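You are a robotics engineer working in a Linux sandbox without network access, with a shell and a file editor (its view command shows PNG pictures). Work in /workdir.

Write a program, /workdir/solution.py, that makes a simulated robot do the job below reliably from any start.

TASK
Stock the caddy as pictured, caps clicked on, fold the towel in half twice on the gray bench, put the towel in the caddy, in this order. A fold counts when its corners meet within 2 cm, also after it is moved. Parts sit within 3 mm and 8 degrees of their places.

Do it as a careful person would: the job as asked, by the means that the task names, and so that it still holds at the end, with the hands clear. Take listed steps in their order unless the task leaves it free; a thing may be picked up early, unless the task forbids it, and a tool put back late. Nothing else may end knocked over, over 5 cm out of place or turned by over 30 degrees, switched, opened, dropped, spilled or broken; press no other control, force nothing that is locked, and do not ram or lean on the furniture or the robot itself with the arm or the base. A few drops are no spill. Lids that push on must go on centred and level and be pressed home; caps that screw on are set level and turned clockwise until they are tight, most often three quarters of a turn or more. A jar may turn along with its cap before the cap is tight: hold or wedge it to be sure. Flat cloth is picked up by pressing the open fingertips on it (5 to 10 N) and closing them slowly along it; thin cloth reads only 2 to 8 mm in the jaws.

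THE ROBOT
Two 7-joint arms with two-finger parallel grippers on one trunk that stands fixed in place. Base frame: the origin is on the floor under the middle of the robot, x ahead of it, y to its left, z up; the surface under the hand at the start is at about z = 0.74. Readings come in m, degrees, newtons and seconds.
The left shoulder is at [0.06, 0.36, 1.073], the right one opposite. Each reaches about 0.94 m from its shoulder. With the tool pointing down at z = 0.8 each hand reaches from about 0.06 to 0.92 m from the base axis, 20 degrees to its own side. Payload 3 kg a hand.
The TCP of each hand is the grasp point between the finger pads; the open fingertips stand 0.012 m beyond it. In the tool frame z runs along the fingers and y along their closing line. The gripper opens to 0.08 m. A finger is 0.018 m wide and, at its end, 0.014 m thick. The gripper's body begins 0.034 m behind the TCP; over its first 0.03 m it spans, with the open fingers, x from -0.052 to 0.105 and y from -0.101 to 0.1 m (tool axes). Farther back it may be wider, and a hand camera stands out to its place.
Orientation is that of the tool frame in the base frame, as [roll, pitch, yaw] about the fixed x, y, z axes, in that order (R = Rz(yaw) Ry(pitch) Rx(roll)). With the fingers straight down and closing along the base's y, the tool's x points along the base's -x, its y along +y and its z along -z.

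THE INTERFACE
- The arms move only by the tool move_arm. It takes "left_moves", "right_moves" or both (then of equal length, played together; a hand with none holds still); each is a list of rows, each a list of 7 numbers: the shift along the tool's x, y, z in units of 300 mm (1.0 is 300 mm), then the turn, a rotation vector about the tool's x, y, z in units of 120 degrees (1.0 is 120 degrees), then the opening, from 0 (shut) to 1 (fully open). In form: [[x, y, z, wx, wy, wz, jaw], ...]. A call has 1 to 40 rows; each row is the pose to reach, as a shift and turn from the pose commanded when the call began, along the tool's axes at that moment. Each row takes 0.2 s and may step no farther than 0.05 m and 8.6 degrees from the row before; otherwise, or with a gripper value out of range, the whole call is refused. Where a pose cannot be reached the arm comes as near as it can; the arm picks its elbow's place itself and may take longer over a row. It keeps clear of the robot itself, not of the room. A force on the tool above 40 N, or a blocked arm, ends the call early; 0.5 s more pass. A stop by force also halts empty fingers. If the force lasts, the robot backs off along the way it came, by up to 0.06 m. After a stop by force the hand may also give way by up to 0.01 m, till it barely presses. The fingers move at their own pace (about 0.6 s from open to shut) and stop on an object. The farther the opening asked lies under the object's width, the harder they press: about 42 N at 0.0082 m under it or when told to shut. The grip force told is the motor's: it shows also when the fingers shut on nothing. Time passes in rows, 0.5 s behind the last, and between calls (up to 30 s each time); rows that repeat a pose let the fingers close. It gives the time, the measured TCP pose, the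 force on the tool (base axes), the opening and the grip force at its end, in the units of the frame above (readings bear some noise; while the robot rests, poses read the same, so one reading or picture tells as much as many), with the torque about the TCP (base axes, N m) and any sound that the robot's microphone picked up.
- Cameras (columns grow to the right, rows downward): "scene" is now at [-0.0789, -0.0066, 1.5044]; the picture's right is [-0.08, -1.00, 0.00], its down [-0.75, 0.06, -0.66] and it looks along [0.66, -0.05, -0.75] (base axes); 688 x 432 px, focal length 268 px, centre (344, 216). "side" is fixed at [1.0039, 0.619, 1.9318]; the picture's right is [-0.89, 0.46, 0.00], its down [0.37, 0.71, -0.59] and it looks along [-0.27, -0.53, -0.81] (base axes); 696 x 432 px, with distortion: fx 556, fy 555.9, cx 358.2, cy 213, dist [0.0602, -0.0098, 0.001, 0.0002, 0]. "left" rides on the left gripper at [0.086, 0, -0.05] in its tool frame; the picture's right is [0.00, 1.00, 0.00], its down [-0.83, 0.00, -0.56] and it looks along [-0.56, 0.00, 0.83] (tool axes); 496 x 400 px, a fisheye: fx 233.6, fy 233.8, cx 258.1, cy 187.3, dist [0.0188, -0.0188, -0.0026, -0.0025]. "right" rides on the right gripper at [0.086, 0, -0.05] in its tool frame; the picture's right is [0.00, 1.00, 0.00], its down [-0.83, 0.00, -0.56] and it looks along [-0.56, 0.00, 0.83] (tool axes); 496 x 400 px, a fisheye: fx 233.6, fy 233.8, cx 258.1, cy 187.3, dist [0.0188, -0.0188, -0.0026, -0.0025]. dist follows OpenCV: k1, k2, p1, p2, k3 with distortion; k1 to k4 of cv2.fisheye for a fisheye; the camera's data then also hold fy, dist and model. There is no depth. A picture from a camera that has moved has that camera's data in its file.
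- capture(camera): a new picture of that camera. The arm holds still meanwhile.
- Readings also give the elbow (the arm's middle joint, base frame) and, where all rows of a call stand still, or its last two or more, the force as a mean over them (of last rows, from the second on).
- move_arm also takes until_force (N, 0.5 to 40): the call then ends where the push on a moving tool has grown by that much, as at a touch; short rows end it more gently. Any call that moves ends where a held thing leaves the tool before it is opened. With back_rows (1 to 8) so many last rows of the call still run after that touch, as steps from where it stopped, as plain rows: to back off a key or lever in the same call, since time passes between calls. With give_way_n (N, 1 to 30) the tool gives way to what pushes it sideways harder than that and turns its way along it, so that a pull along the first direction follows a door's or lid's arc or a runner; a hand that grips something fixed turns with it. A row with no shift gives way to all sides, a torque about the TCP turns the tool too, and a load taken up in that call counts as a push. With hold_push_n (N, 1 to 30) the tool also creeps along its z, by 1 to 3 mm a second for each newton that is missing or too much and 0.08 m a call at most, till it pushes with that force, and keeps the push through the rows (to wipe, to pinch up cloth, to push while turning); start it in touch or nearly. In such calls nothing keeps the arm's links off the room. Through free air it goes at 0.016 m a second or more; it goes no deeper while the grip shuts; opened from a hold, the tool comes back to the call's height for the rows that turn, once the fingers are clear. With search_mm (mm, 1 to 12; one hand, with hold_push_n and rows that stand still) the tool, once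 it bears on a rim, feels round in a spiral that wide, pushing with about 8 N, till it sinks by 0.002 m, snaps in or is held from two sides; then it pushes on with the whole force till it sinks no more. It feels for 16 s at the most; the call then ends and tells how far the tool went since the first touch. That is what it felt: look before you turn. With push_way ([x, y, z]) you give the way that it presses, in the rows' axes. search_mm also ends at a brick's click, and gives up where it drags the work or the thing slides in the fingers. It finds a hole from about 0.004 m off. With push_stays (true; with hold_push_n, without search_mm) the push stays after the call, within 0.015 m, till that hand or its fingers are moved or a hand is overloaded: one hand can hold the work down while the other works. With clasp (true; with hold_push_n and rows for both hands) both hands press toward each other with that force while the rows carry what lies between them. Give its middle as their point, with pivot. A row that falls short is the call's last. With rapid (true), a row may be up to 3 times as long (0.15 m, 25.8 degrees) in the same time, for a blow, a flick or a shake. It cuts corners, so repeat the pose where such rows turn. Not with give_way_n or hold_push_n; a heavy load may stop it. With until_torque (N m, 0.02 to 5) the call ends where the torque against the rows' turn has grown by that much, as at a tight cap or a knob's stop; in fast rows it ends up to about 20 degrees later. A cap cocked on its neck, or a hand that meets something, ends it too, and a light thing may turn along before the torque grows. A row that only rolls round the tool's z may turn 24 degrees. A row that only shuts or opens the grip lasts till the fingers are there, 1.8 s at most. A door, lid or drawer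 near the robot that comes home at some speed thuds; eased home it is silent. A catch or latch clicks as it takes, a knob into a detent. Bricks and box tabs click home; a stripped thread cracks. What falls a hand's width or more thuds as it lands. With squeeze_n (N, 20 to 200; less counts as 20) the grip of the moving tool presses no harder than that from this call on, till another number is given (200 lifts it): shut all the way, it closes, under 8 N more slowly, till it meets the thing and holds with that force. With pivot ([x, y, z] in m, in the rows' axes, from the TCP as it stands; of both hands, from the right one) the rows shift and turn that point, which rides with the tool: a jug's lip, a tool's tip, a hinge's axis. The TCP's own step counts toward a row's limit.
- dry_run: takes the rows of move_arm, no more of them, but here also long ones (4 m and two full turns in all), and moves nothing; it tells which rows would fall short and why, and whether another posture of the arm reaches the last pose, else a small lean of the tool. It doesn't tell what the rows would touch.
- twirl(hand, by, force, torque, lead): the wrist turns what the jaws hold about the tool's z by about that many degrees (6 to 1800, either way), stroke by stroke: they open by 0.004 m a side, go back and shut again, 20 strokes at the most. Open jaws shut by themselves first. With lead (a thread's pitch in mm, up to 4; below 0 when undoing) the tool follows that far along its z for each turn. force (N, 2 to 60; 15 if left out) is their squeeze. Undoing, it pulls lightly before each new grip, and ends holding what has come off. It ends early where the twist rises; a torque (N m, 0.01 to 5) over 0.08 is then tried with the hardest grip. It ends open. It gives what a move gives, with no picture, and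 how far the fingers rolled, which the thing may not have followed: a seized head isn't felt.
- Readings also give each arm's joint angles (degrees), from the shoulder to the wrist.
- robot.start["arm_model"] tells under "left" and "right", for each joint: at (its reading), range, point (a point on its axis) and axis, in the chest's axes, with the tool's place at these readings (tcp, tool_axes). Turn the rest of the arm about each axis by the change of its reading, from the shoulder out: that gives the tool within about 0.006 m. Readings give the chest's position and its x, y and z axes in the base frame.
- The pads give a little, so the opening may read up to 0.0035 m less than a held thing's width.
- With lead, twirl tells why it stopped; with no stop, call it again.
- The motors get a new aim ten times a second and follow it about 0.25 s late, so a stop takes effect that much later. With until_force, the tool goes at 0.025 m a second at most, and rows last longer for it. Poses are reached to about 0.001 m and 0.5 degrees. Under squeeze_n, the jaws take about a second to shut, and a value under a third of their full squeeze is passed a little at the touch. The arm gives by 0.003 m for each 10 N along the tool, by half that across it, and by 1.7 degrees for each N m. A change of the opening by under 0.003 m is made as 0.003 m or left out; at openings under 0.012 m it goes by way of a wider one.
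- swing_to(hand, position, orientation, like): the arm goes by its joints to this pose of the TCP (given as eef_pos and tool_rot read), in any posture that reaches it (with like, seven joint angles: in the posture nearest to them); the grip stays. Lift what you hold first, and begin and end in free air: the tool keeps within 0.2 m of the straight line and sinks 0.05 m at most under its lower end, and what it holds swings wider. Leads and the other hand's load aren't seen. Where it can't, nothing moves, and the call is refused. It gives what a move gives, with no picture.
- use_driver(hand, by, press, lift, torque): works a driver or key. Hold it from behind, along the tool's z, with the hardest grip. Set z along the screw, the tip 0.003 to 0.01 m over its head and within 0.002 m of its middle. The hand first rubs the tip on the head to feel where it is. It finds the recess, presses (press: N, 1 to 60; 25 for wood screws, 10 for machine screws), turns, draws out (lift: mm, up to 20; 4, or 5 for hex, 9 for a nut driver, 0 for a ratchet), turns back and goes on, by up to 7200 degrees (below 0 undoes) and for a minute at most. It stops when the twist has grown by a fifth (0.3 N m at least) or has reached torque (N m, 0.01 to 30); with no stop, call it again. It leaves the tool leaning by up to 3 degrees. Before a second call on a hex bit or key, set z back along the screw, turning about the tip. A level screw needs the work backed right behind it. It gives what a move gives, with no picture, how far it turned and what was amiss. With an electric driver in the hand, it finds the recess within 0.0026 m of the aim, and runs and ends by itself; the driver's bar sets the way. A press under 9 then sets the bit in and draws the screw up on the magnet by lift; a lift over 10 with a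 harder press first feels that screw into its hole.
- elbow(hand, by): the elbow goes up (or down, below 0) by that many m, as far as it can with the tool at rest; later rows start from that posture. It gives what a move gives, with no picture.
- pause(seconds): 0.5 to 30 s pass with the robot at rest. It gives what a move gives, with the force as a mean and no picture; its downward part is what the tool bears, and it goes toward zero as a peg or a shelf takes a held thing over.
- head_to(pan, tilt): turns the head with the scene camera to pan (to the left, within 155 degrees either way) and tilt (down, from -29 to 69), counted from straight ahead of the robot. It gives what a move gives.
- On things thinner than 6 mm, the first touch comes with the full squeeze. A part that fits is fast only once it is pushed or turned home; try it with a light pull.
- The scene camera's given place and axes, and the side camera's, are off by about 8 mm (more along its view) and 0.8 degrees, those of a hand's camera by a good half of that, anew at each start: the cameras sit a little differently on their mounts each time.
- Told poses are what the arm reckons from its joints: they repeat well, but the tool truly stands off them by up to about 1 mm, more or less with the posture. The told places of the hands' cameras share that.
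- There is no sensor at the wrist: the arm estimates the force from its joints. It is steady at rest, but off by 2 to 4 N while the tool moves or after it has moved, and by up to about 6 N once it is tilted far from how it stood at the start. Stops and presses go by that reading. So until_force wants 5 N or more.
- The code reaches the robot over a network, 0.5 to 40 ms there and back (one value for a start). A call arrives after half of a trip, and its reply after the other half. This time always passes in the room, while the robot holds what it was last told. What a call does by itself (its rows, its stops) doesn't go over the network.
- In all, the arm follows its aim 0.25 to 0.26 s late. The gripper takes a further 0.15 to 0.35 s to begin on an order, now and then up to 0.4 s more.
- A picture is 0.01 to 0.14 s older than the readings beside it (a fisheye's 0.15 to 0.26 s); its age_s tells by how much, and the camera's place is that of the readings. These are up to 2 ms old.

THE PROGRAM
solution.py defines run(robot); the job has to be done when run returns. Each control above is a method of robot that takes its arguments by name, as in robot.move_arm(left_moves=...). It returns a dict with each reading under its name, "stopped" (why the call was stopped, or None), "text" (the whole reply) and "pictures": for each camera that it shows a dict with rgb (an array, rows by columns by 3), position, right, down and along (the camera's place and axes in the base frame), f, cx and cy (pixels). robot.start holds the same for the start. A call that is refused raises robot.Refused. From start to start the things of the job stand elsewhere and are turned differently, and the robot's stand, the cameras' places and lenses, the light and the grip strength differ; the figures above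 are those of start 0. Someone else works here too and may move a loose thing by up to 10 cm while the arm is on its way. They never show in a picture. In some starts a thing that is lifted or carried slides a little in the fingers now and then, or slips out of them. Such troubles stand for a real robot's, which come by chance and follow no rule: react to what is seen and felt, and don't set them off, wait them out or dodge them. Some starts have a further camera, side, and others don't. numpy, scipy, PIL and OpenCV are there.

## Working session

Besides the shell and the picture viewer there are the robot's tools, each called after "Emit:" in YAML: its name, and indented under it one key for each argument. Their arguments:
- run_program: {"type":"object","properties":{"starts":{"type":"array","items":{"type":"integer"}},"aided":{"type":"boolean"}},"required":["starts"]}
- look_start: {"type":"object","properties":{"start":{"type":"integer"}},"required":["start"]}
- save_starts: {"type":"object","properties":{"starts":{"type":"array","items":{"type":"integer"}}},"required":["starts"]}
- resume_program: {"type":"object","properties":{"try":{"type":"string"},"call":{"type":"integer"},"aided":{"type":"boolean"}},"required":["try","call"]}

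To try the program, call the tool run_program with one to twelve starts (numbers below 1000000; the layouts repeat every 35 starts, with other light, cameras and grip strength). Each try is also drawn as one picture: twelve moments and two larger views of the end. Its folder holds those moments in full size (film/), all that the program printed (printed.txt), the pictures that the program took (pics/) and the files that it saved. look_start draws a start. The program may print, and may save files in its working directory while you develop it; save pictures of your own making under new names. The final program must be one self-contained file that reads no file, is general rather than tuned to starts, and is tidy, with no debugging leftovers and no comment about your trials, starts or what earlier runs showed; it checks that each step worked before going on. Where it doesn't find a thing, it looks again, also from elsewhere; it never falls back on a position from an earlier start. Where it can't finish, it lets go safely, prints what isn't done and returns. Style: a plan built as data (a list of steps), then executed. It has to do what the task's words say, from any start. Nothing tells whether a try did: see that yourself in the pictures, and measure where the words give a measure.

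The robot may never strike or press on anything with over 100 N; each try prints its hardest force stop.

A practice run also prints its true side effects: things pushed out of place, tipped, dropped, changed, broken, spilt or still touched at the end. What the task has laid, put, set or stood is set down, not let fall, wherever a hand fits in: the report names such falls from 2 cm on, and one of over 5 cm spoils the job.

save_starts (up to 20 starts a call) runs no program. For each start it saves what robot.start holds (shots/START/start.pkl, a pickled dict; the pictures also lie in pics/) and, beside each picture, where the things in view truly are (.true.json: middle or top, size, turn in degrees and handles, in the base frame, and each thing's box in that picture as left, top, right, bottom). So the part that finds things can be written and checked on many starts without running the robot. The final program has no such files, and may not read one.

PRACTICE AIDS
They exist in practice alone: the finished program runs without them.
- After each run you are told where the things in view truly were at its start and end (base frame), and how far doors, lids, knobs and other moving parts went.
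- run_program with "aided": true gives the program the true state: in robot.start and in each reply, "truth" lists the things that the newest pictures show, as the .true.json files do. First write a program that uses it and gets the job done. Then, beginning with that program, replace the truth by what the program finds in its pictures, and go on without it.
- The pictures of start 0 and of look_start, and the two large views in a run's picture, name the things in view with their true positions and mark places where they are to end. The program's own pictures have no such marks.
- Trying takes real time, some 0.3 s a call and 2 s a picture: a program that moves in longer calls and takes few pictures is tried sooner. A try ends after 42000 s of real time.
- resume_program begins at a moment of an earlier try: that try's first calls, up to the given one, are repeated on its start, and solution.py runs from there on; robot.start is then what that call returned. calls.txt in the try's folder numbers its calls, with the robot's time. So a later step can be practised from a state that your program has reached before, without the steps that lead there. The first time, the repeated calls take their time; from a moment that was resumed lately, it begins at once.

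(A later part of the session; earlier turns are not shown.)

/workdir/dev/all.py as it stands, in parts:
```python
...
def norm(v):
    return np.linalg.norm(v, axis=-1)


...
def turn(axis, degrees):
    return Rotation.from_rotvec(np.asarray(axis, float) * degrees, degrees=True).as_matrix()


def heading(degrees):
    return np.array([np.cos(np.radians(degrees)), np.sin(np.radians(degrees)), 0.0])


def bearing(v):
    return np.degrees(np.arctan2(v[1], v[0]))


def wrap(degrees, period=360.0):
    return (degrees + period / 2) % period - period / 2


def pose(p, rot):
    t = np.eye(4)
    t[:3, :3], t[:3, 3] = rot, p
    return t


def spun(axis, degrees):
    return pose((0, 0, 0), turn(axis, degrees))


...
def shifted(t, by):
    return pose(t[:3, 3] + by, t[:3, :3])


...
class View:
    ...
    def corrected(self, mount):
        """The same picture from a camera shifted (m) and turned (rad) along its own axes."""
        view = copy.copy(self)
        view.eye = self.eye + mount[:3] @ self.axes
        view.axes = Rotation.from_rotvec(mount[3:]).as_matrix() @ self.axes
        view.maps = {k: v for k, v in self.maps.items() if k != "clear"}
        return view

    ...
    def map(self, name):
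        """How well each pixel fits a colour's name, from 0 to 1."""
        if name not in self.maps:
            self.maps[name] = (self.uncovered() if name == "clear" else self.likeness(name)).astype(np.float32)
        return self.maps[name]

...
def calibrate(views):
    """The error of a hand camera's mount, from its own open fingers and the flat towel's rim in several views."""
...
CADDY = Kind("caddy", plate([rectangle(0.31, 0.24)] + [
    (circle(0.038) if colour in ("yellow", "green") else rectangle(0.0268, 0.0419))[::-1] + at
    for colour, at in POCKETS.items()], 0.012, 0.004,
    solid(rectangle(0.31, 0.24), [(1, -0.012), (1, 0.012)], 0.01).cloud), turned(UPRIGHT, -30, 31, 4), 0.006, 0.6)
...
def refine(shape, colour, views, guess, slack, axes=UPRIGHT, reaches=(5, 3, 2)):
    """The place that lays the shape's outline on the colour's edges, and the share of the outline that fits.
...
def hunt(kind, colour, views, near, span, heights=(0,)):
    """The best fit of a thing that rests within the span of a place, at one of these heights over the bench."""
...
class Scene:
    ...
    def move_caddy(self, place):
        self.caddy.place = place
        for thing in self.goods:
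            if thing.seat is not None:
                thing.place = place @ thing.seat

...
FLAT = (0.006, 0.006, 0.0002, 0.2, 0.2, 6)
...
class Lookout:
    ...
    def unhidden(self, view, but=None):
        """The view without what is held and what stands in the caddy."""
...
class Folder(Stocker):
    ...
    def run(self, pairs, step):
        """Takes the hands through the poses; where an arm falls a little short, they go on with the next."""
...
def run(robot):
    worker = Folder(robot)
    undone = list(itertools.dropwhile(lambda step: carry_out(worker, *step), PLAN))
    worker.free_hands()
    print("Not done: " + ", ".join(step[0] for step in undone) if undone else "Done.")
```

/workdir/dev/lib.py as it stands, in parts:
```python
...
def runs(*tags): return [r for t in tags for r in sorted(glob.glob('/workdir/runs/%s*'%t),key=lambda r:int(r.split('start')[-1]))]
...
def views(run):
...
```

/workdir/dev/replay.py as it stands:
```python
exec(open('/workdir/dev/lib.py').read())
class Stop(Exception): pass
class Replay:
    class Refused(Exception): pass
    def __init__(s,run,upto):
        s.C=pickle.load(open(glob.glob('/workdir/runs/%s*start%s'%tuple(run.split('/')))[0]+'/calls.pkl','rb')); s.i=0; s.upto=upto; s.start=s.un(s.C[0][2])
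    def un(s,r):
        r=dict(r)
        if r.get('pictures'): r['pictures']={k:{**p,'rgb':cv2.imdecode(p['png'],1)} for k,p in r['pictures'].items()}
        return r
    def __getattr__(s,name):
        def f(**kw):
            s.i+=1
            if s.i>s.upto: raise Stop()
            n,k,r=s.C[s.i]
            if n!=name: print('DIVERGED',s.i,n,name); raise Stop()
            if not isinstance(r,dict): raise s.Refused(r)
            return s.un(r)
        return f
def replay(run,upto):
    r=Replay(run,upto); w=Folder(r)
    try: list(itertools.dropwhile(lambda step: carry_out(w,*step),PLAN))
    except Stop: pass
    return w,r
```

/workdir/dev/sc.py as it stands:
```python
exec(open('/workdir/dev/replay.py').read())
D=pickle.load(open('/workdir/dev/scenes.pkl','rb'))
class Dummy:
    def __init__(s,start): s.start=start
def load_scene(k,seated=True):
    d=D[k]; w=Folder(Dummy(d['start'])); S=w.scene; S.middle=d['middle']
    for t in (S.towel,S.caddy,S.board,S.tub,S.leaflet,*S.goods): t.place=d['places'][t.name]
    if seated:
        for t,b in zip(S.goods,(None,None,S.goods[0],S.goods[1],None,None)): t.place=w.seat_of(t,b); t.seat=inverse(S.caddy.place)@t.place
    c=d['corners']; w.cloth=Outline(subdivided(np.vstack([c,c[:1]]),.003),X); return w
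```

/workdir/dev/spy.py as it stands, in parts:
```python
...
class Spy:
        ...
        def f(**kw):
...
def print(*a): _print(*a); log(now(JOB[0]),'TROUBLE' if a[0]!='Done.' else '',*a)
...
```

View /workdir/dev/a.png

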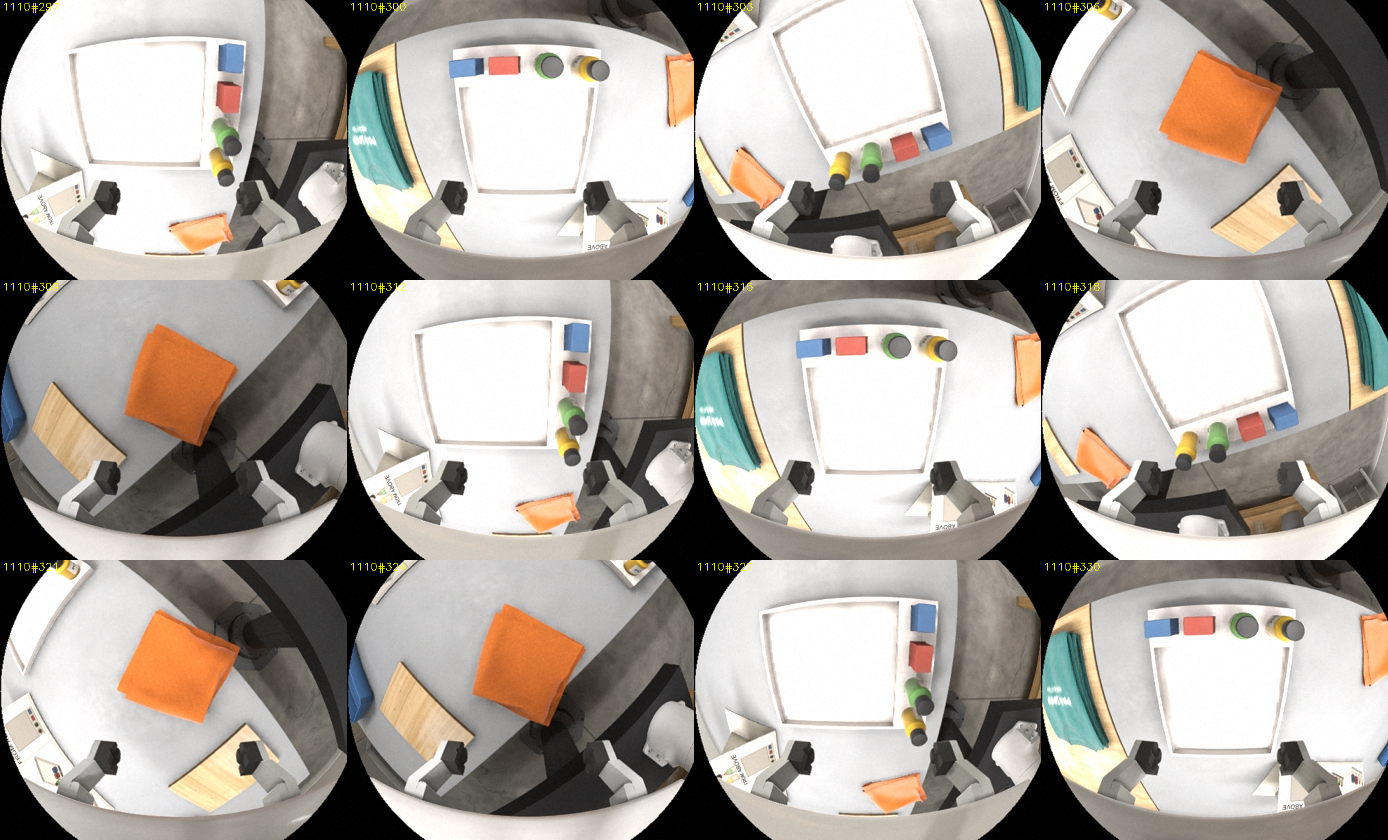

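```bash
cd /workdir && cat src/b_camera.py; sed -n 75,87p src/c_shapes.py; sed -n 113,272p src/c_shapes.py
```

```text
# ---------------------------------------------------------------- cameras

CAMERA = np.array([0.086, 0.0, -0.05])

# hue from, hue to, saturation from, saturation to
COLOURS = {"red": (-15, 15, 0.35, 1.1), "orange": (16, 32, 0.38, 1.1), "yellow": (34, 66, 0.47, 1.1),
           "green": (68, 140, 0.17, 1.1), "blue": (195, 235, 0.22, 1.1), "wood": (28, 55, 0.16, 0.5)}
GLOSS = {"yellow": 0.2, "green": 0.2, "black": 1.0}


def lookup(image, pixels):
    """An image's values at any array of pixel places; nothing outside of it."""
    flat = np.reshape(pixels, (-1, 2)).astype(np.float32)
    rows = np.resize(flat, (len(flat) // 512 + 1, 512, 2))
    values = cv2.remap(image, rows, None, cv2.INTER_LINEAR).reshape(-1, *image.shape[2:])[:len(flat)]
    return values.reshape(np.shape(pixels)[:-1] + image.shape[2:])


class View:
    """One white-balanced picture with the place and lens of its camera."""

    def __init__(self, picture, hand=None, tool=None, opening=None):
        self.hand, self.tool, self.opening = hand, tool, opening
        self.eye = np.array(picture["position"], float)
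        u, _, vt = np.linalg.svd(np.array([picture["right"], picture["down"], picture["along"]], float))
        self.axes = u @ vt
        self.focal = np.array([picture["f"], picture.get("fy", picture["f"])])
        self.centre = np.array([picture["cx"], picture["cy"]])
        self.fisheye = picture.get("model") == "fisheye"
        self.dist = np.array(picture["dist"][:4]) if self.fisheye else np.zeros(4)
        rgb = cv2.GaussianBlur(np.asarray(picture["rgb"], np.float32) / 255, (0, 0), 0.6)
        high, low = rgb.max(2), rgb.min(2)
        gray = rgb[(high - low < 0.2 * high) & (low > 0.27) & (high < 0.96)]
        cast = np.median(gray / gray.max(1, keepdims=True), 0) if len(gray) > 100 else np.ones(3, np.float32)
        self.rgb = np.minimum(rgb / cast, 1)
        self.maps = {}

    def corrected(self, mount):
        """The same picture from a camera shifted (m) and turned (rad) along its own axes."""
        view = copy.copy(self)
        view.eye = self.eye + mount[:3] @ self.axes
        view.axes = Rotation.from_rotvec(mount[3:]).as_matrix() @ self.axes
        view.maps = {k: v for k, v in self.maps.items() if k != "clear"}
        return view

    def without(self, points):
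        """The same picture, less the part that the points' hull covers."""
        view = copy.copy(self)
        hull = cv2.convexHull(self.project(points).round().astype(np.int32))
        view.maps = {**self.maps, "clear": cv2.erode(cv2.fillConvexPoly(self.map("clear").copy(), hull, 0), None)}
        return view

    def bend(self, angle):
        a, k = angle * angle, self.dist
        return angle * (1 + a * (k[0] + a * (k[1] + a * (k[2] + a * k[3]))))

    def project(self, points):
        c = (np.asarray(points) - self.eye) @ self.axes.T
        r = np.maximum(np.hypot(c[..., 0], c[..., 1]), 1e-9)
        angle = np.minimum(np.arctan2(r, c[..., 2]), 1.4)
        radius = self.bend(angle) if self.fisheye else np.tan(angle)
        return c[..., :2] * (radius / r)[..., None] * self.focal + self.centre

    def rays(self, pixels):
        d = (np.asarray(pixels, float) - self.centre) / self.focal
        r = np.maximum(norm(d), 1e-9)
        angle = np.arctan(r)
        if self.fisheye:
            table = np.linspace(0, 1.4, 400)
            angle = np.interp(r, self.bend(table), table)
        return np.concatenate([d * (np.sin(angle) / r)[..., None], np.cos(angle)[..., None]], -1) @ self.axes

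    def on_plane(self, pixels, z):
        d = self.rays(pixels)
        return self.eye + d * ((z - self.eye[2]) / np.minimum(d[..., 2], -1e-3))[..., None]

    def sample(self, name, points):
        return lookup(self.map(name), self.project(points))

    def map(self, name):
        """How well each pixel fits a colour's name, from 0 to 1."""
        if name not in self.maps:
            self.maps[name] = (self.uncovered() if name == "clear" else self.likeness(name)).astype(np.float32)
        return self.maps[name]

    def likeness(self, name):
        hue, saturation, value = cv2.split(cv2.cvtColor(self.rgb, cv2.COLOR_RGB2HSV))
        if name == "light":
            return value
        if name == "shade":
            return np.sqrt(self.rgb)
        if name == "pale":
            return self.rgb[..., 2] + 0.05
        if name in ("black", "white"):
            around = cv2.morphologyEx(cv2.blur(value, (3, 3)), cv2.MORPH_CLOSE, np.ones((61, 61), np.uint8))
            share = value / (cv2.blur(around, (15, 15)) + 0.01)
            if name == "white":
                return ramp(share, 0.6, 1.0) * ramp(saturation, 0.3, 0.2)
            return ramp(share, 0.85, 0.45) * ramp(saturation * (value + 0.1), 0.17, 0.11)
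        first, last, low, high = COLOURS[name]
        off = abs(wrap(hue - (first + last) / 2)) - (last - first) / 2
        return (ramp(off, 2, -2) * ramp(saturation, low - 0.06, low + 0.06) * ramp(saturation, high + 0.05, high - 0.05)
                * ramp(value, 0.06, 0.14))

    def uncovered(self):
        """1 where neither the gripper nor the lens's rim is in the picture."""
        clear = np.zeros(self.rgb.shape[:2], np.uint8)
        if self.hand is None:
            return clear + 1
        cv2.circle(clear, tuple(self.centre.astype(int).tolist()), 238, 1, -1)
        half = self.opening / 2
        links = [[(half - 0.0005, 0.009), (half + 0.015, 0.009), (half + 0.015, -0.01), (half - 0.0005, -0.01)],
                 [(half + 0.008, -0.008), (half + 0.016, -0.008), (half + 0.027, -0.024), (half + 0.027, -0.04),
                  (half + 0.01, -0.04)]]
        solids = [[(x, s * y, z) for x in (-0.0095, 0.0095) for y, z in link] for link in links for s in (-1, 1)]
        solids += [[(x, y + dy, -0.0335) for x in (-0.1, 0.0) for dy in (0, 0.02)] + [(0.02, y + dy, z)
                   for dy in (0, 0.02) for z in (-0.036, -0.1)] for y in np.arange(-0.14, 0.14, 0.02)]
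        for solid in solids:
            corners = self.project(apply(self.tool, solid)).round().astype(np.int32)
            cv2.fillConvexPoly(clear, cv2.convexHull(corners), 0)
        return cv2.erode(clear, np.ones((3, 3), np.uint8), borderValue=0)

    def edges(self, colour, pixels, normals, reach, covered=False):
        """How far out along each normal the colour ends (with None, any colour), and how sure that is."""
        steps = np.arange(-reach - 2, reach + 2.01, 0.5)
        lines = pixels[:, None] + normals[:, None] * steps[:, None]
        rgb = lookup(self.rgb, lines)
        jump = norm(rgb[:, 6:-2] - rgb[:, 2:-6])
        fall = np.ones_like(jump)
        if colour:
            own = lookup(self.map(colour), lines)
            fall = np.clip(own[:, :-8] - own[:, 8:], GLOSS.get(colour, 0), 1)
        if not covered:
            clear = lookup(self.map("clear"), lines) > 0.9
            fall = fall * clear[:, :-8] * clear[:, 8:]
        steps = steps[4:-4]
        best = np.argmax(np.sqrt(jump) * fall * (1 - 0.4 * (steps / reach) ** 2), 1)
        each = np.arange(len(pixels))
        near = abs(steps - steps[best, None]) <= 1.5
        peak = (jump * near).max(1, keepdims=True)
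        share = np.maximum(jump - 0.7 * peak, 0) * near + 1e-9 * near
        return share @ steps / share.sum(1), ramp(peak[:, 0], 0.02, 0.08) * ramp(fall[each, best], 0.05, 0.4)

    def outline(self, colour, least=400):
        """Pixels and outward normals along the free rim of the colour's largest patch."""
        mask = cv2.morphologyEx((self.map(colour) > 0.5).astype(np.uint8), cv2.MORPH_OPEN, np.ones((3, 3), np.uint8))
        rims = [r for r in cv2.findContours(mask, cv2.RETR_EXTERNAL, cv2.CHAIN_APPROX_NONE)[0]
                if cv2.contourArea(r) > least]
        if not rims:
            return np.zeros((0, 2)), np.zeros((0, 2))
        rim = ndimage.gaussian_filter1d(max(rims, key=cv2.contourArea)[:, 0].astype(float), 2, 0, mode="wrap")
        along = unit(np.roll(rim, -2, 0) - np.roll(rim, 2, 0) + 1e-9)
        normals = along[:, ::-1] * [-1, 1]
        offset, sure = self.edges(colour, rim, normals, 3)
        free = (sure > 0.5) & (lookup(self.map("clear"), rim + 5 * normals) > 0.9)
        return (rim + normals * offset[:, None])[free], normals[free]


# ---------------------------------------------------------------- the hand cameras' mounts

# Edges of the open finger pads in the tool frame, and the ways that lead off the pads.
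PAD_EDGES = np.array([(0.009, s * y, z) for s in (-1, 1) for y, z in
                      [(0.0494, z) for z in np.linspace(-0.005, 0.005, 9)] +
                      [(y, 0.008) for y in np.linspace(0.0425, 0.047, 6)]])
PAD_WAYS = np.array([way for s in (-1, 1) for way in [s * Y] * 9 + [Z] * 6])


def calibrate(views):
    """The error of a hand camera's mount, from its own open fingers and the flat towel's rim in several views."""
    fingers = views[0].corrected(np.zeros(6))
    fingers.rgb = np.mean([v.rgb / v.rgb.mean() / 2 for v in views], 0)
    fingers.maps = {"pad": -np.log(fingers.rgb.mean(2) + 0.02)}
    pads, ways = apply(fingers.tool, PAD_EDGES), PAD_WAYS @ fingers.tool[:3, :3].T
    shifts = np.mgrid[-12:12.1, -12:12.1, -25:25.1].reshape(3, -1).T / 1000
    seen = pads - (shifts @ fingers.axes)[:, None]
    contrast = np.clip(fingers.sample("pad", seen - 0.001 * ways) - fingers.sample("pad", seen + 0.001 * ways), -1, 0.8)
    mount = np.r_[shifts[np.argmax(contrast.sum(1))], 0, 0, 0]
    rims = [(v, *v.outline("orange")) for v in views]
    rims = [rim for rim in rims if len(rim[1]) > 50]

    def on_bench(mount, out=0.0):
        return [v.corrected(mount).on_plane(px + out * n, BENCH + 0.002)[:, :2] for v, px, n in rims]

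    for limit in (0.012, 0.005, 0.003):
        view = fingers.corrected(mount)
        pixels = view.project(pads)
        normals = unit(view.project(pads + 0.001 * ways) - pixels)
        offset, sure = view.edges("pad", pixels, normals, 4, covered=True)
        marks = pixels + normals * offset[:, None]
        places = on_bench(mount)
        across = [unit(ndimage.gaussian_filter1d(p, 3, 0, order=1)[:, ::-1] + 1e-12) * [1, -1] for p in places]
        scales = [abs(np.sum((q - p) * a, 1)) for p, q, a in zip(places, on_bench(mount, 1.0), across)]
        pairs = []
        for i, j in itertools.permutations(range(len(rims)), 2):
            gap, k = spatial.cKDTree(places[j]).query(places[i])
            alike = np.nonzero((gap < limit) & (np.sum(across[i] * across[j][k], 1) > 0.9))[0][::3]
            pairs.append((i, j, alike, k[alike]))

        def errors(mount):
            now = on_bench(mount)
            rim = [np.sum((now[i][a] - now[j][b]) * across[j][b], 1) / np.hypot(scales[i][a], scales[j][b])
                   for i, j, a, b in pairs]
            own = np.sum((fingers.corrected(mount).project(pads) - marks) * normals, 1) * sure
            return np.concatenate(rim + [np.tile(own, 20), mount / 0.01])

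        mount = optimize.least_squares(errors, mount, loss="soft_l1", f_scale=0.5, x_scale=0.001).x
    return mount
@dataclasses.dataclass(eq=False)
class Kind:
    """A sort of thing: its shape about its middle, how it can rest, the search's step and the fit that counts."""
    name: str
    shape: Shape
    rests: list
    step: float
    sure: float

    def lift(self, rot):
        return -(self.shape.cloud @ rot[2]).min()




# ---------------------------------------------------------------- fitting shapes to pictures

def refine(shape, colour, views, guess, slack, axes=UPRIGHT, reaches=(5, 3, 2)):
    """The place that lays the shape's outline on the colour's edges, and the share of the outline that fits.

    slack tells how far the guess may be off along (m) and about (degrees) the given axes."""
    prior = np.kron(np.eye(2), axes.T) / (np.array(slack) * np.repeat([1, np.pi / 180], 3))[:, None]
    place = guess
    for reach in reaches:
        rows, offsets, sures, lengths = [], [], [], []
        for view in views:
            points, pieces, outs = shape.rim(place, view.eye)
            pixels = view.project(points)
            along, across = view.project(points + pieces) - pixels, view.project(points + 0.001 * outs) - pixels
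            normals = unit(along[:, ::-1] * [-1, 1] + 1e-9)
            gain = np.sum(normals * across, 1)[:, None]
            normals *= np.sign(gain)
            offset, sure = view.edges(colour, pixels, normals, reach)
            rows.append(np.hstack([outs, np.cross(points - place[:3, 3], outs)]) * abs(gain) / 0.001)
            offsets.append(offset)
            sures.append(sure)
            lengths.append(norm(along) * (lookup(view.map("clear"), pixels + 2 * normals) > 0.9))
        rows, offsets, sures, lengths = map(np.concatenate, (rows, offsets, sures, lengths))
        moved = np.r_[place[:3, 3] - guess[:3, 3], Rotation.from_matrix(place[:3, :3] @ guess[:3, :3].T).as_rotvec()]
        change = np.zeros(6)
        for scale in (0.6 * reach, 0.4 * reach, 0.25 * reach, 0.25 * reach):
            weighted = rows.T * (lengths * sures / (1 + ((offsets - rows @ change) / scale) ** 2))
            change = np.linalg.solve(weighted @ rows + prior.T @ prior, weighted @ offsets - prior.T @ prior @ moved)
        place = pose(place[:3, 3] + change[:3], Rotation.from_rotvec(change[3:]).as_matrix() @ place[:3, :3])
    fitting = sures * ramp(abs(offsets - rows @ change), 1.5, 0.5)
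    return place, fitting @ lengths / (lengths.sum() + 10)


def contrast(shape, colour, views, place, shifts, width):
    """For each shift of the place: how much more of the colour lies just inside the outline than outside.

    With no colour: how much of the shape's edges shows at all."""
    total, count = 0, 1e-9
    for view in views:
        points, pieces, outs = shape.rim(place, view.eye, creases=not colour)
        sparse = slice(None, None, len(points) // 60 + 1)
        points, lengths, outs = points[sparse] + shifts[:, None], norm(pieces[sparse]), outs[sparse] * width
        inner, outer = view.project(points - outs), view.project(points + outs)
        clear = lookup(view.map("clear"), outer) * lengths / lengths.sum()
        step = lookup(view.map(colour or "shade"), inner) - lookup(view.map(colour or "shade"), outer)
        total = total + np.sum((step if colour else ramp(norm(step), 0.02, 0.16)) * clear, 1)
        count = count + clear.sum(1)
    return total / (count + 0.5)


def hunt(kind, colour, views, near, span, heights=(0,)):
    """The best fit of a thing that rests within the span of a place, at one of these heights over the bench."""
    def best_shift(place, colour, step, span):
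        line = np.arange(-span, span + 1e-6, step)
        shifts = np.array(list(itertools.product(line, line, heights)))
        scores = contrast(kind.shape, colour, views, place, shifts, 0.75 * step)
        return scores.max(), shifted(place, shifts[scores.argmax()])

    loose = kind in (BOTTLE, BLOCK, CAP)
    guesses = [best_shift(pose(at_height(near, BENCH + kind.lift(rot)), rot), None if kind is CADDY else colour, kind.step, span)
               for rot in kind.rests]
    slack = (0.01, 0.01, 0.002, 6, 6, 20) if loose else (0.02, 0.02, 1e-4, 0.05, 0.05, 10)
    reaches = (5, 3, 2, 2) if loose else (9, 5, 3, 2)
    if kind is CAP:
        reaches = (3, 2, 2)
        guesses = [best_shift(pose(at_height(guess[:3, 3], BENCH + CAP.lift(guess[:3, :3])), guess[:3, :3] @ turn(X, flip)),
                              None, 0.0015, 0.006) for _, guess in guesses for flip in (0, 180)]
    guesses.sort(key=lambda guess: -guess[0])
    fits = [refine(kind.shape, colour, views, guess, slack, reaches=reaches) for _, guess in guesses[:4]]
    return max(fits, key=lambda fit: fit[1] - 0.05 * (kind is CAP and abs(wrap(tilt_of(fit[0]), 90)) > 12))


def in_fingers(shape, view, guess):
    """The place of a held thing, which may have slid and turned between the pads, and how much better than the guess it fits."""
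    grip = inverse(view.tool)
    points, pieces, outs = shape.rim(guess, view.eye)
    pairs = np.array([apply(grip, points + side * 0.0006 * outs) for side in (-1, 1)])
    slides = np.mgrid[-0.014:0.0141:0.001, 0:1, -0.008:0.0181:0.001].reshape(3, -1).T
    swings = np.arange(-30, 31, 2.5)
    shade, scores = view.map("shade"), []
    for swing in swings:
        pixels = view.project(apply(view.tool, (pairs @ turn(Y, swing).T)[:, None] + slides[:, None]))
        weights = lookup(view.map("clear"), pixels[1]) * norm(pieces) / norm(pieces).sum()
        found = np.sum(ramp(norm(lookup(shade, pixels[0]) - lookup(shade, pixels[1])), 0.02, 0.12) * weights, 1)
        scores.append(found / (weights.sum(1) + 0.1) - 4 * norm(slides) - abs(swing) / 400)
    swing, slide = np.unravel_index(np.argmax(scores), np.shape(scores))
    place = view.tool @ pose(slides[slide], turn(Y, swings[swing])) @ grip @ guess
    (place, share), (_, kept) = (refine(shape, None, [view], start, (0.001, 0.0003, 0.001, 0.5, 1.5, 0.5), view.tool[:3, :3], (3, 2))
                                 for start in (place, guess))
    return place, share - max(kept, 0.35)


def blobs(colour, views, low, high, size, count=4):
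    """Places between two corners where the views agree on a patch of the colour of about that size."""
    grid = np.mgrid[low[0]:high[0]:0.004, low[1]:high[1]:0.004, 0:1].reshape(3, -1).T
    shape = (len(np.arange(low[0], high[0], 0.004)), -1)
    votes = []
    for z in BENCH + np.array([0.01, 0.022] if colour == "black" else [0.015, 0.04, 0.07]):
        clear = np.array([v.sample("clear", grid + z * Z) for v in views])
        seen = np.array([v.sample(colour, grid + z * Z) for v in views]) * clear
        vote = (seen.sum(0) / (clear.sum(0) + 0.7)).reshape(shape) ** 2
        votes.append(ndimage.gaussian_filter(vote, size / 0.016) - ndimage.gaussian_filter(vote, size / 0.006))
    votes = np.max(votes, 0)
    peaks = np.flatnonzero((votes == ndimage.maximum_filter(votes, 9)) & (votes > 0.01))
    return grid[peaks[np.argsort(-votes.flat[peaks])][:count]]


def hollow_end_down(place, views):
    """The cap's place with its z toward the closed end, and how plainly the views show which end that is."""
    ring = np.insert(circle(2, 16), 2, 0, 1)
    evidence = 0.0
    for view, end in itertools.product(views, (-1, 1)):
        facing = end * place[:3, 2] @ unit(view.eye - place[:3, 3])
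        inner = apply(place, np.vstack([ring * r for r in (0.003, 0.0055, 0.0075)]) + end * 0.008 * Z)
        outer = apply(place, ring * 0.0112 + end * 0.008 * Z)
        shown = min(view.sample("clear", outer).min(), 1 - max(view.sample(c, inner).mean() for c in COLOURS) * 4)
        share = np.percentile(view.sample("light", inner), 12) / (np.percentile(view.sample("light", outer), 35) + 0.01)
        evidence += end * ramp(facing, 0.2, 0.5) * max(shown, 0) * np.clip((share - 0.75) / 0.15, -1, 1)
    return (place if evidence >= 0 else place @ spun(X, 180)), abs(evidence)


def label_turn(place, view):
    """By how many degrees an edge of the label is seen off where the bottle's place has it; None if none shows plainly."""
    fitted, share = refine(BOTTLE.shape, None, [view], place, (0.002, 0.002, 0.0003, 1, 1, 0.01), reaches=(3, 2))
    eye = apply(inverse(fitted), view.eye)
    side, turns = np.sign(eye[1]), np.arange(-28, 29)
    ring = np.array([heading(91 * side + by) for by in turns])
    points = apply(fitted, 0.0184 * ring + np.reshape([-16, -13, -10, 4, 7, 10], (-1, 1, 1)) * Z / 1000)
    pale = view.sample("pale", points)
    fall = np.median(-side * ndimage.gaussian_filter1d(pale / (pale.mean() + 1e-6), 2.5, 1, order=1), 0)
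    edge = 8 + np.argmax(fall[8:-8])
    if (share < 0.45 or fall[edge] < 0.03 or level(eye) @ ring[edge] < 0.7 or unit(eye)[2] > 0.9
            or view.sample("clear", points[:, edge]).min() < 0.9):
        return None
    return np.average(turns, weights=np.maximum(fall - 0.6 * fall[edge], 0) * (abs(turns - turns[edge]) < 7))


def label_forward(place, colour, views):
    """The bottle's place with its x through the middle of the label, and by how many degrees that may be off."""
    angles = np.arange(-180, 180)
    ring = np.insert(circle(0.036, 360)[:-1], 2, 0, 1) * [-1, -1, 1]
    votes = np.zeros(360)
    for view in views:
        bare, printed = ([apply(place, ring + z * Z) for z in zs] for zs in ((-0.022, 0.02), (-0.01, 0.01)))
        facing = np.sum(unit(view.eye - printed[1]) * (unit(ring) @ place[:3, :3].T), 1)
        sight = ramp(facing, 0.1, 0.5) * view.sample("clear", bare + printed).min(0) / norm(view.eye - place[:3, 3])
        paler = np.log(view.sample("pale", printed) + 1e-3).mean(0) - np.log(view.sample("pale", bare) + 1e-3).mean(0)
        shown = view.sample(colour, apply(place, ring * 0.85 + 0.0255 * Z))
        half = max(0.14, np.max(paler * (sight * shown > 0)) / 2.5)
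        votes += sight * shown * np.clip(2 * (paler / half - 1), -1, 1)
    scores = (abs(wrap(angles[:, None] - angles)) <= 90) @ votes
    likely = angles[scores >= scores.max() - 8]
    middle = bearing(np.mean([heading(a) for a in likely], 0))
    place, doubt = place @ spun(Z, middle), abs(wrap(likely - middle)).max()
    turns = [by for by in (label_turn(place, view) for view in views) if by is not None]
    if turns and doubt < 20:
        return place @ spun(Z, np.mean(turns)), np.ptp(turns)
    return place, max(doubt, 8)
```

```bash
cd /workdir && cat > /tmp/t.py <<'E'
exec(open('/workdir/dev/sc.py').read())
from multiprocessing import Pool
def one(run):
    V,C=views(run); k=int(run.split('start')[-1])%35; w=load_scene(k); S=w.scene
    W=[v for v in V if v.hand=='right']; mount=calibrate(W[:6])
    # views of find_caddy late in the run
    out=[]
    for a,b in zip(W,W[1:]):
        if a.no>200 and abs(wrap(bearing(-a.tool[:3,0])-90))<25 and abs(wrap(bearing(-b.tool[:3,0])))<25 and b.no-a.no<6 and a.tool[1,3]<S.middle[1]-.25 and a.tool[2,3]>.94:
            t=[t for t in a.truth if t['name']=='caddy' and 'centre' in t][0]
            P=pose(t['centre'],turn(Z,t['yaw']+90)); S.move_caddy(P)
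            vs=[w.unhidden(v.corrected(mount)) for v in (a,b)]
            place,share=hunt(CADDY,'white',vs,P[:3,3],.14)
            s2=refine(CADDY.shape,None,vs,place,FLAT,reaches=(3,2))[1]
            rng=np.random.default_rng(0); f=[]
            for i in range(12):
                Q=shifted(P@spun(Z,rng.uniform(-5,5)*(i%2)),heading(90*(i//2)*(i<8)+(i>=8)*rng.uniform(0,360))*rng.uniform(.02,.1))
                p,s=refine(CADDY.shape,'white',vs,Q,FLAT,reaches=(9,5,3,2)); f.append((s,refine(CADDY.shape,None,vs,p,FLAT,reaches=(3,2))[1]) if norm(p[:3,3]-P[:3,3])>.005 else (0,0))
            return '%s e%.1f white %.2f any %.2f false %.2f %.2f'%(run[-9:],norm(place[:2,3]-P[:2,3])*1000,share,s2,*np.max(f,0))
with Pool(2) as p:
    for s in p.map(one,runs('060','061','062')):
        if s: print(s)
E
OMP_NUM_THREADS=1 python3 /tmp/t.py
```

```text
60_start2 e0.2 white 0.89 any 0.96 false 0.43 0.50
60_start4 e0.8 white 0.81 any 0.96 false 0.46 0.59
60_start5 e0.8 white 0.80 any 0.95 false 0.47 0.54
60_start6 e1.1 white 0.89 any 0.99 false 0.48 0.61
60_start9 e0.9 white 0.74 any 0.97 false 0.43 0.54
0_start10 e0.9 white 0.86 any 0.98 false 0.47 0.68
0_start11 e0.7 white 0.73 any 0.92 false 0.44 0.57
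0_start14 e1.0 white 0.78 any 0.92 false 0.45 0.59
0_start15 e1.1 white 0.63 any 0.84 false 0.36 0.50
0_start16 e0.9 white 0.92 any 0.94 false 0.51 0.66
0_start17 e0.5 white 0.94 any 0.98 false 0.48 0.59
0_start20 e0.4 white 0.89 any 0.98 false 0.48 0.62
start1051 e0.4 white 0.70 any 0.78 false 0.37 0.45
start1057 e0.8 white 0.78 any 0.96 false 0.39 0.55
start1068 e0.4 white 0.94 any 0.98 false 0.49 0.60
start1069 e1.0 white 0.66 any 0.95 false 0.39 0.54
start1071 e0.3 white 0.95 any 0.97 false 0.46 0.52
start1076 e0.5 white 0.83 any 0.97 false 0.48 0.63
start1077 e0.4 white 0.87 any 0.96 false 0.49 0.55
start1079 e0.8 white 0.79 any 0.99 false 0.44 0.58
start1080 e0.2 white 0.88 any 0.99 false 0.46 0.55
start1081 e1.1 white 0.91 any 0.97 false 0.50 0.57
start1082 e0.7 white 0.88 any 0.98 false 0.49 0.58
start1083 e1.0 white 0.69 any 0.90 false 0.42 0.53
start1085 e2.1 white 0.89 any 0.96 false 0.46 0.62
start1086 e0.4 white 0.54 any 0.68 false 0.36 0.49
start1087 e0.5 white 0.88 any 0.97 false 0.47 0.64
start1093 e0.2 white 0.87 any 0.97 false 0.49 0.57
start1098 e0.5 white 0.89 any 0.97 false 0.44 0.52
start1107 e1.2 white 0.86 any 0.95 false 0.46 0.64
start1110 e0.3 white 0.49 any 0.63 false 0.28 0.45
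start1114 e0.7 white 0.74 any 0.97 false 0.44 0.56
start1115 e0.9 white 0.90 any 0.96 false 0.49 0.55
start1118 e0.9 white 0.94 any 0.98 false 0.47 0.61
start1119 e0.3 white 0.50 any 0.56 false 0.29 0.45
```

```bash
cd /workdir && grep -h "^R " runs/062*/log.txt | grep -o -E "^R [0-9]+|grip w[0-9.]+|in w[0-9.]+" | tr '\n' ' '; echo; grep -c "limit at" runs/062*/log.txt | tr '\n' ' '; cat dev/ed.py; cp -r src dev/src_062
```

```text
R 1085 grip w3.0 in w3.0 R 1086 grip w3.5 in w3.5 R 1087 grip w3.4 in w3.3 R 1088 R 1093 grip w2.9 in w2.9 R 1098 grip w3.2 in w3.1 R 1107 grip w3.2 in w3.2 R 1110 grip w2.3 in w2.3 R 1114 grip w4.1 in w4.1 R 1115 grip w2.7 in w2.7 R 1118 grip w3.9 in w3.9 R 1119 
runs/062_start1085/log.txt:0 runs/062_start1086/log.txt:0 runs/062_start1087/log.txt:0 runs/062_start1088/log.txt:0 runs/062_start1093/log.txt:0 runs/062_start1098/log.txt:1 runs/062_start1107/log.txt:0 runs/062_start1110/log.txt:0 runs/062_start1114/log.txt:0 runs/062_start1115/log.txt:0 runs/062_start1118/log.txt:0 runs/062_start1119/log.txt:1 def sub(f,a,b,n=1):
    f='/workdir/'+f; s=open(f).read(); assert s.count(a)==n,(f,a[:60],s.count(a))
    open(f,'w').write(s.replace(a,b))
```

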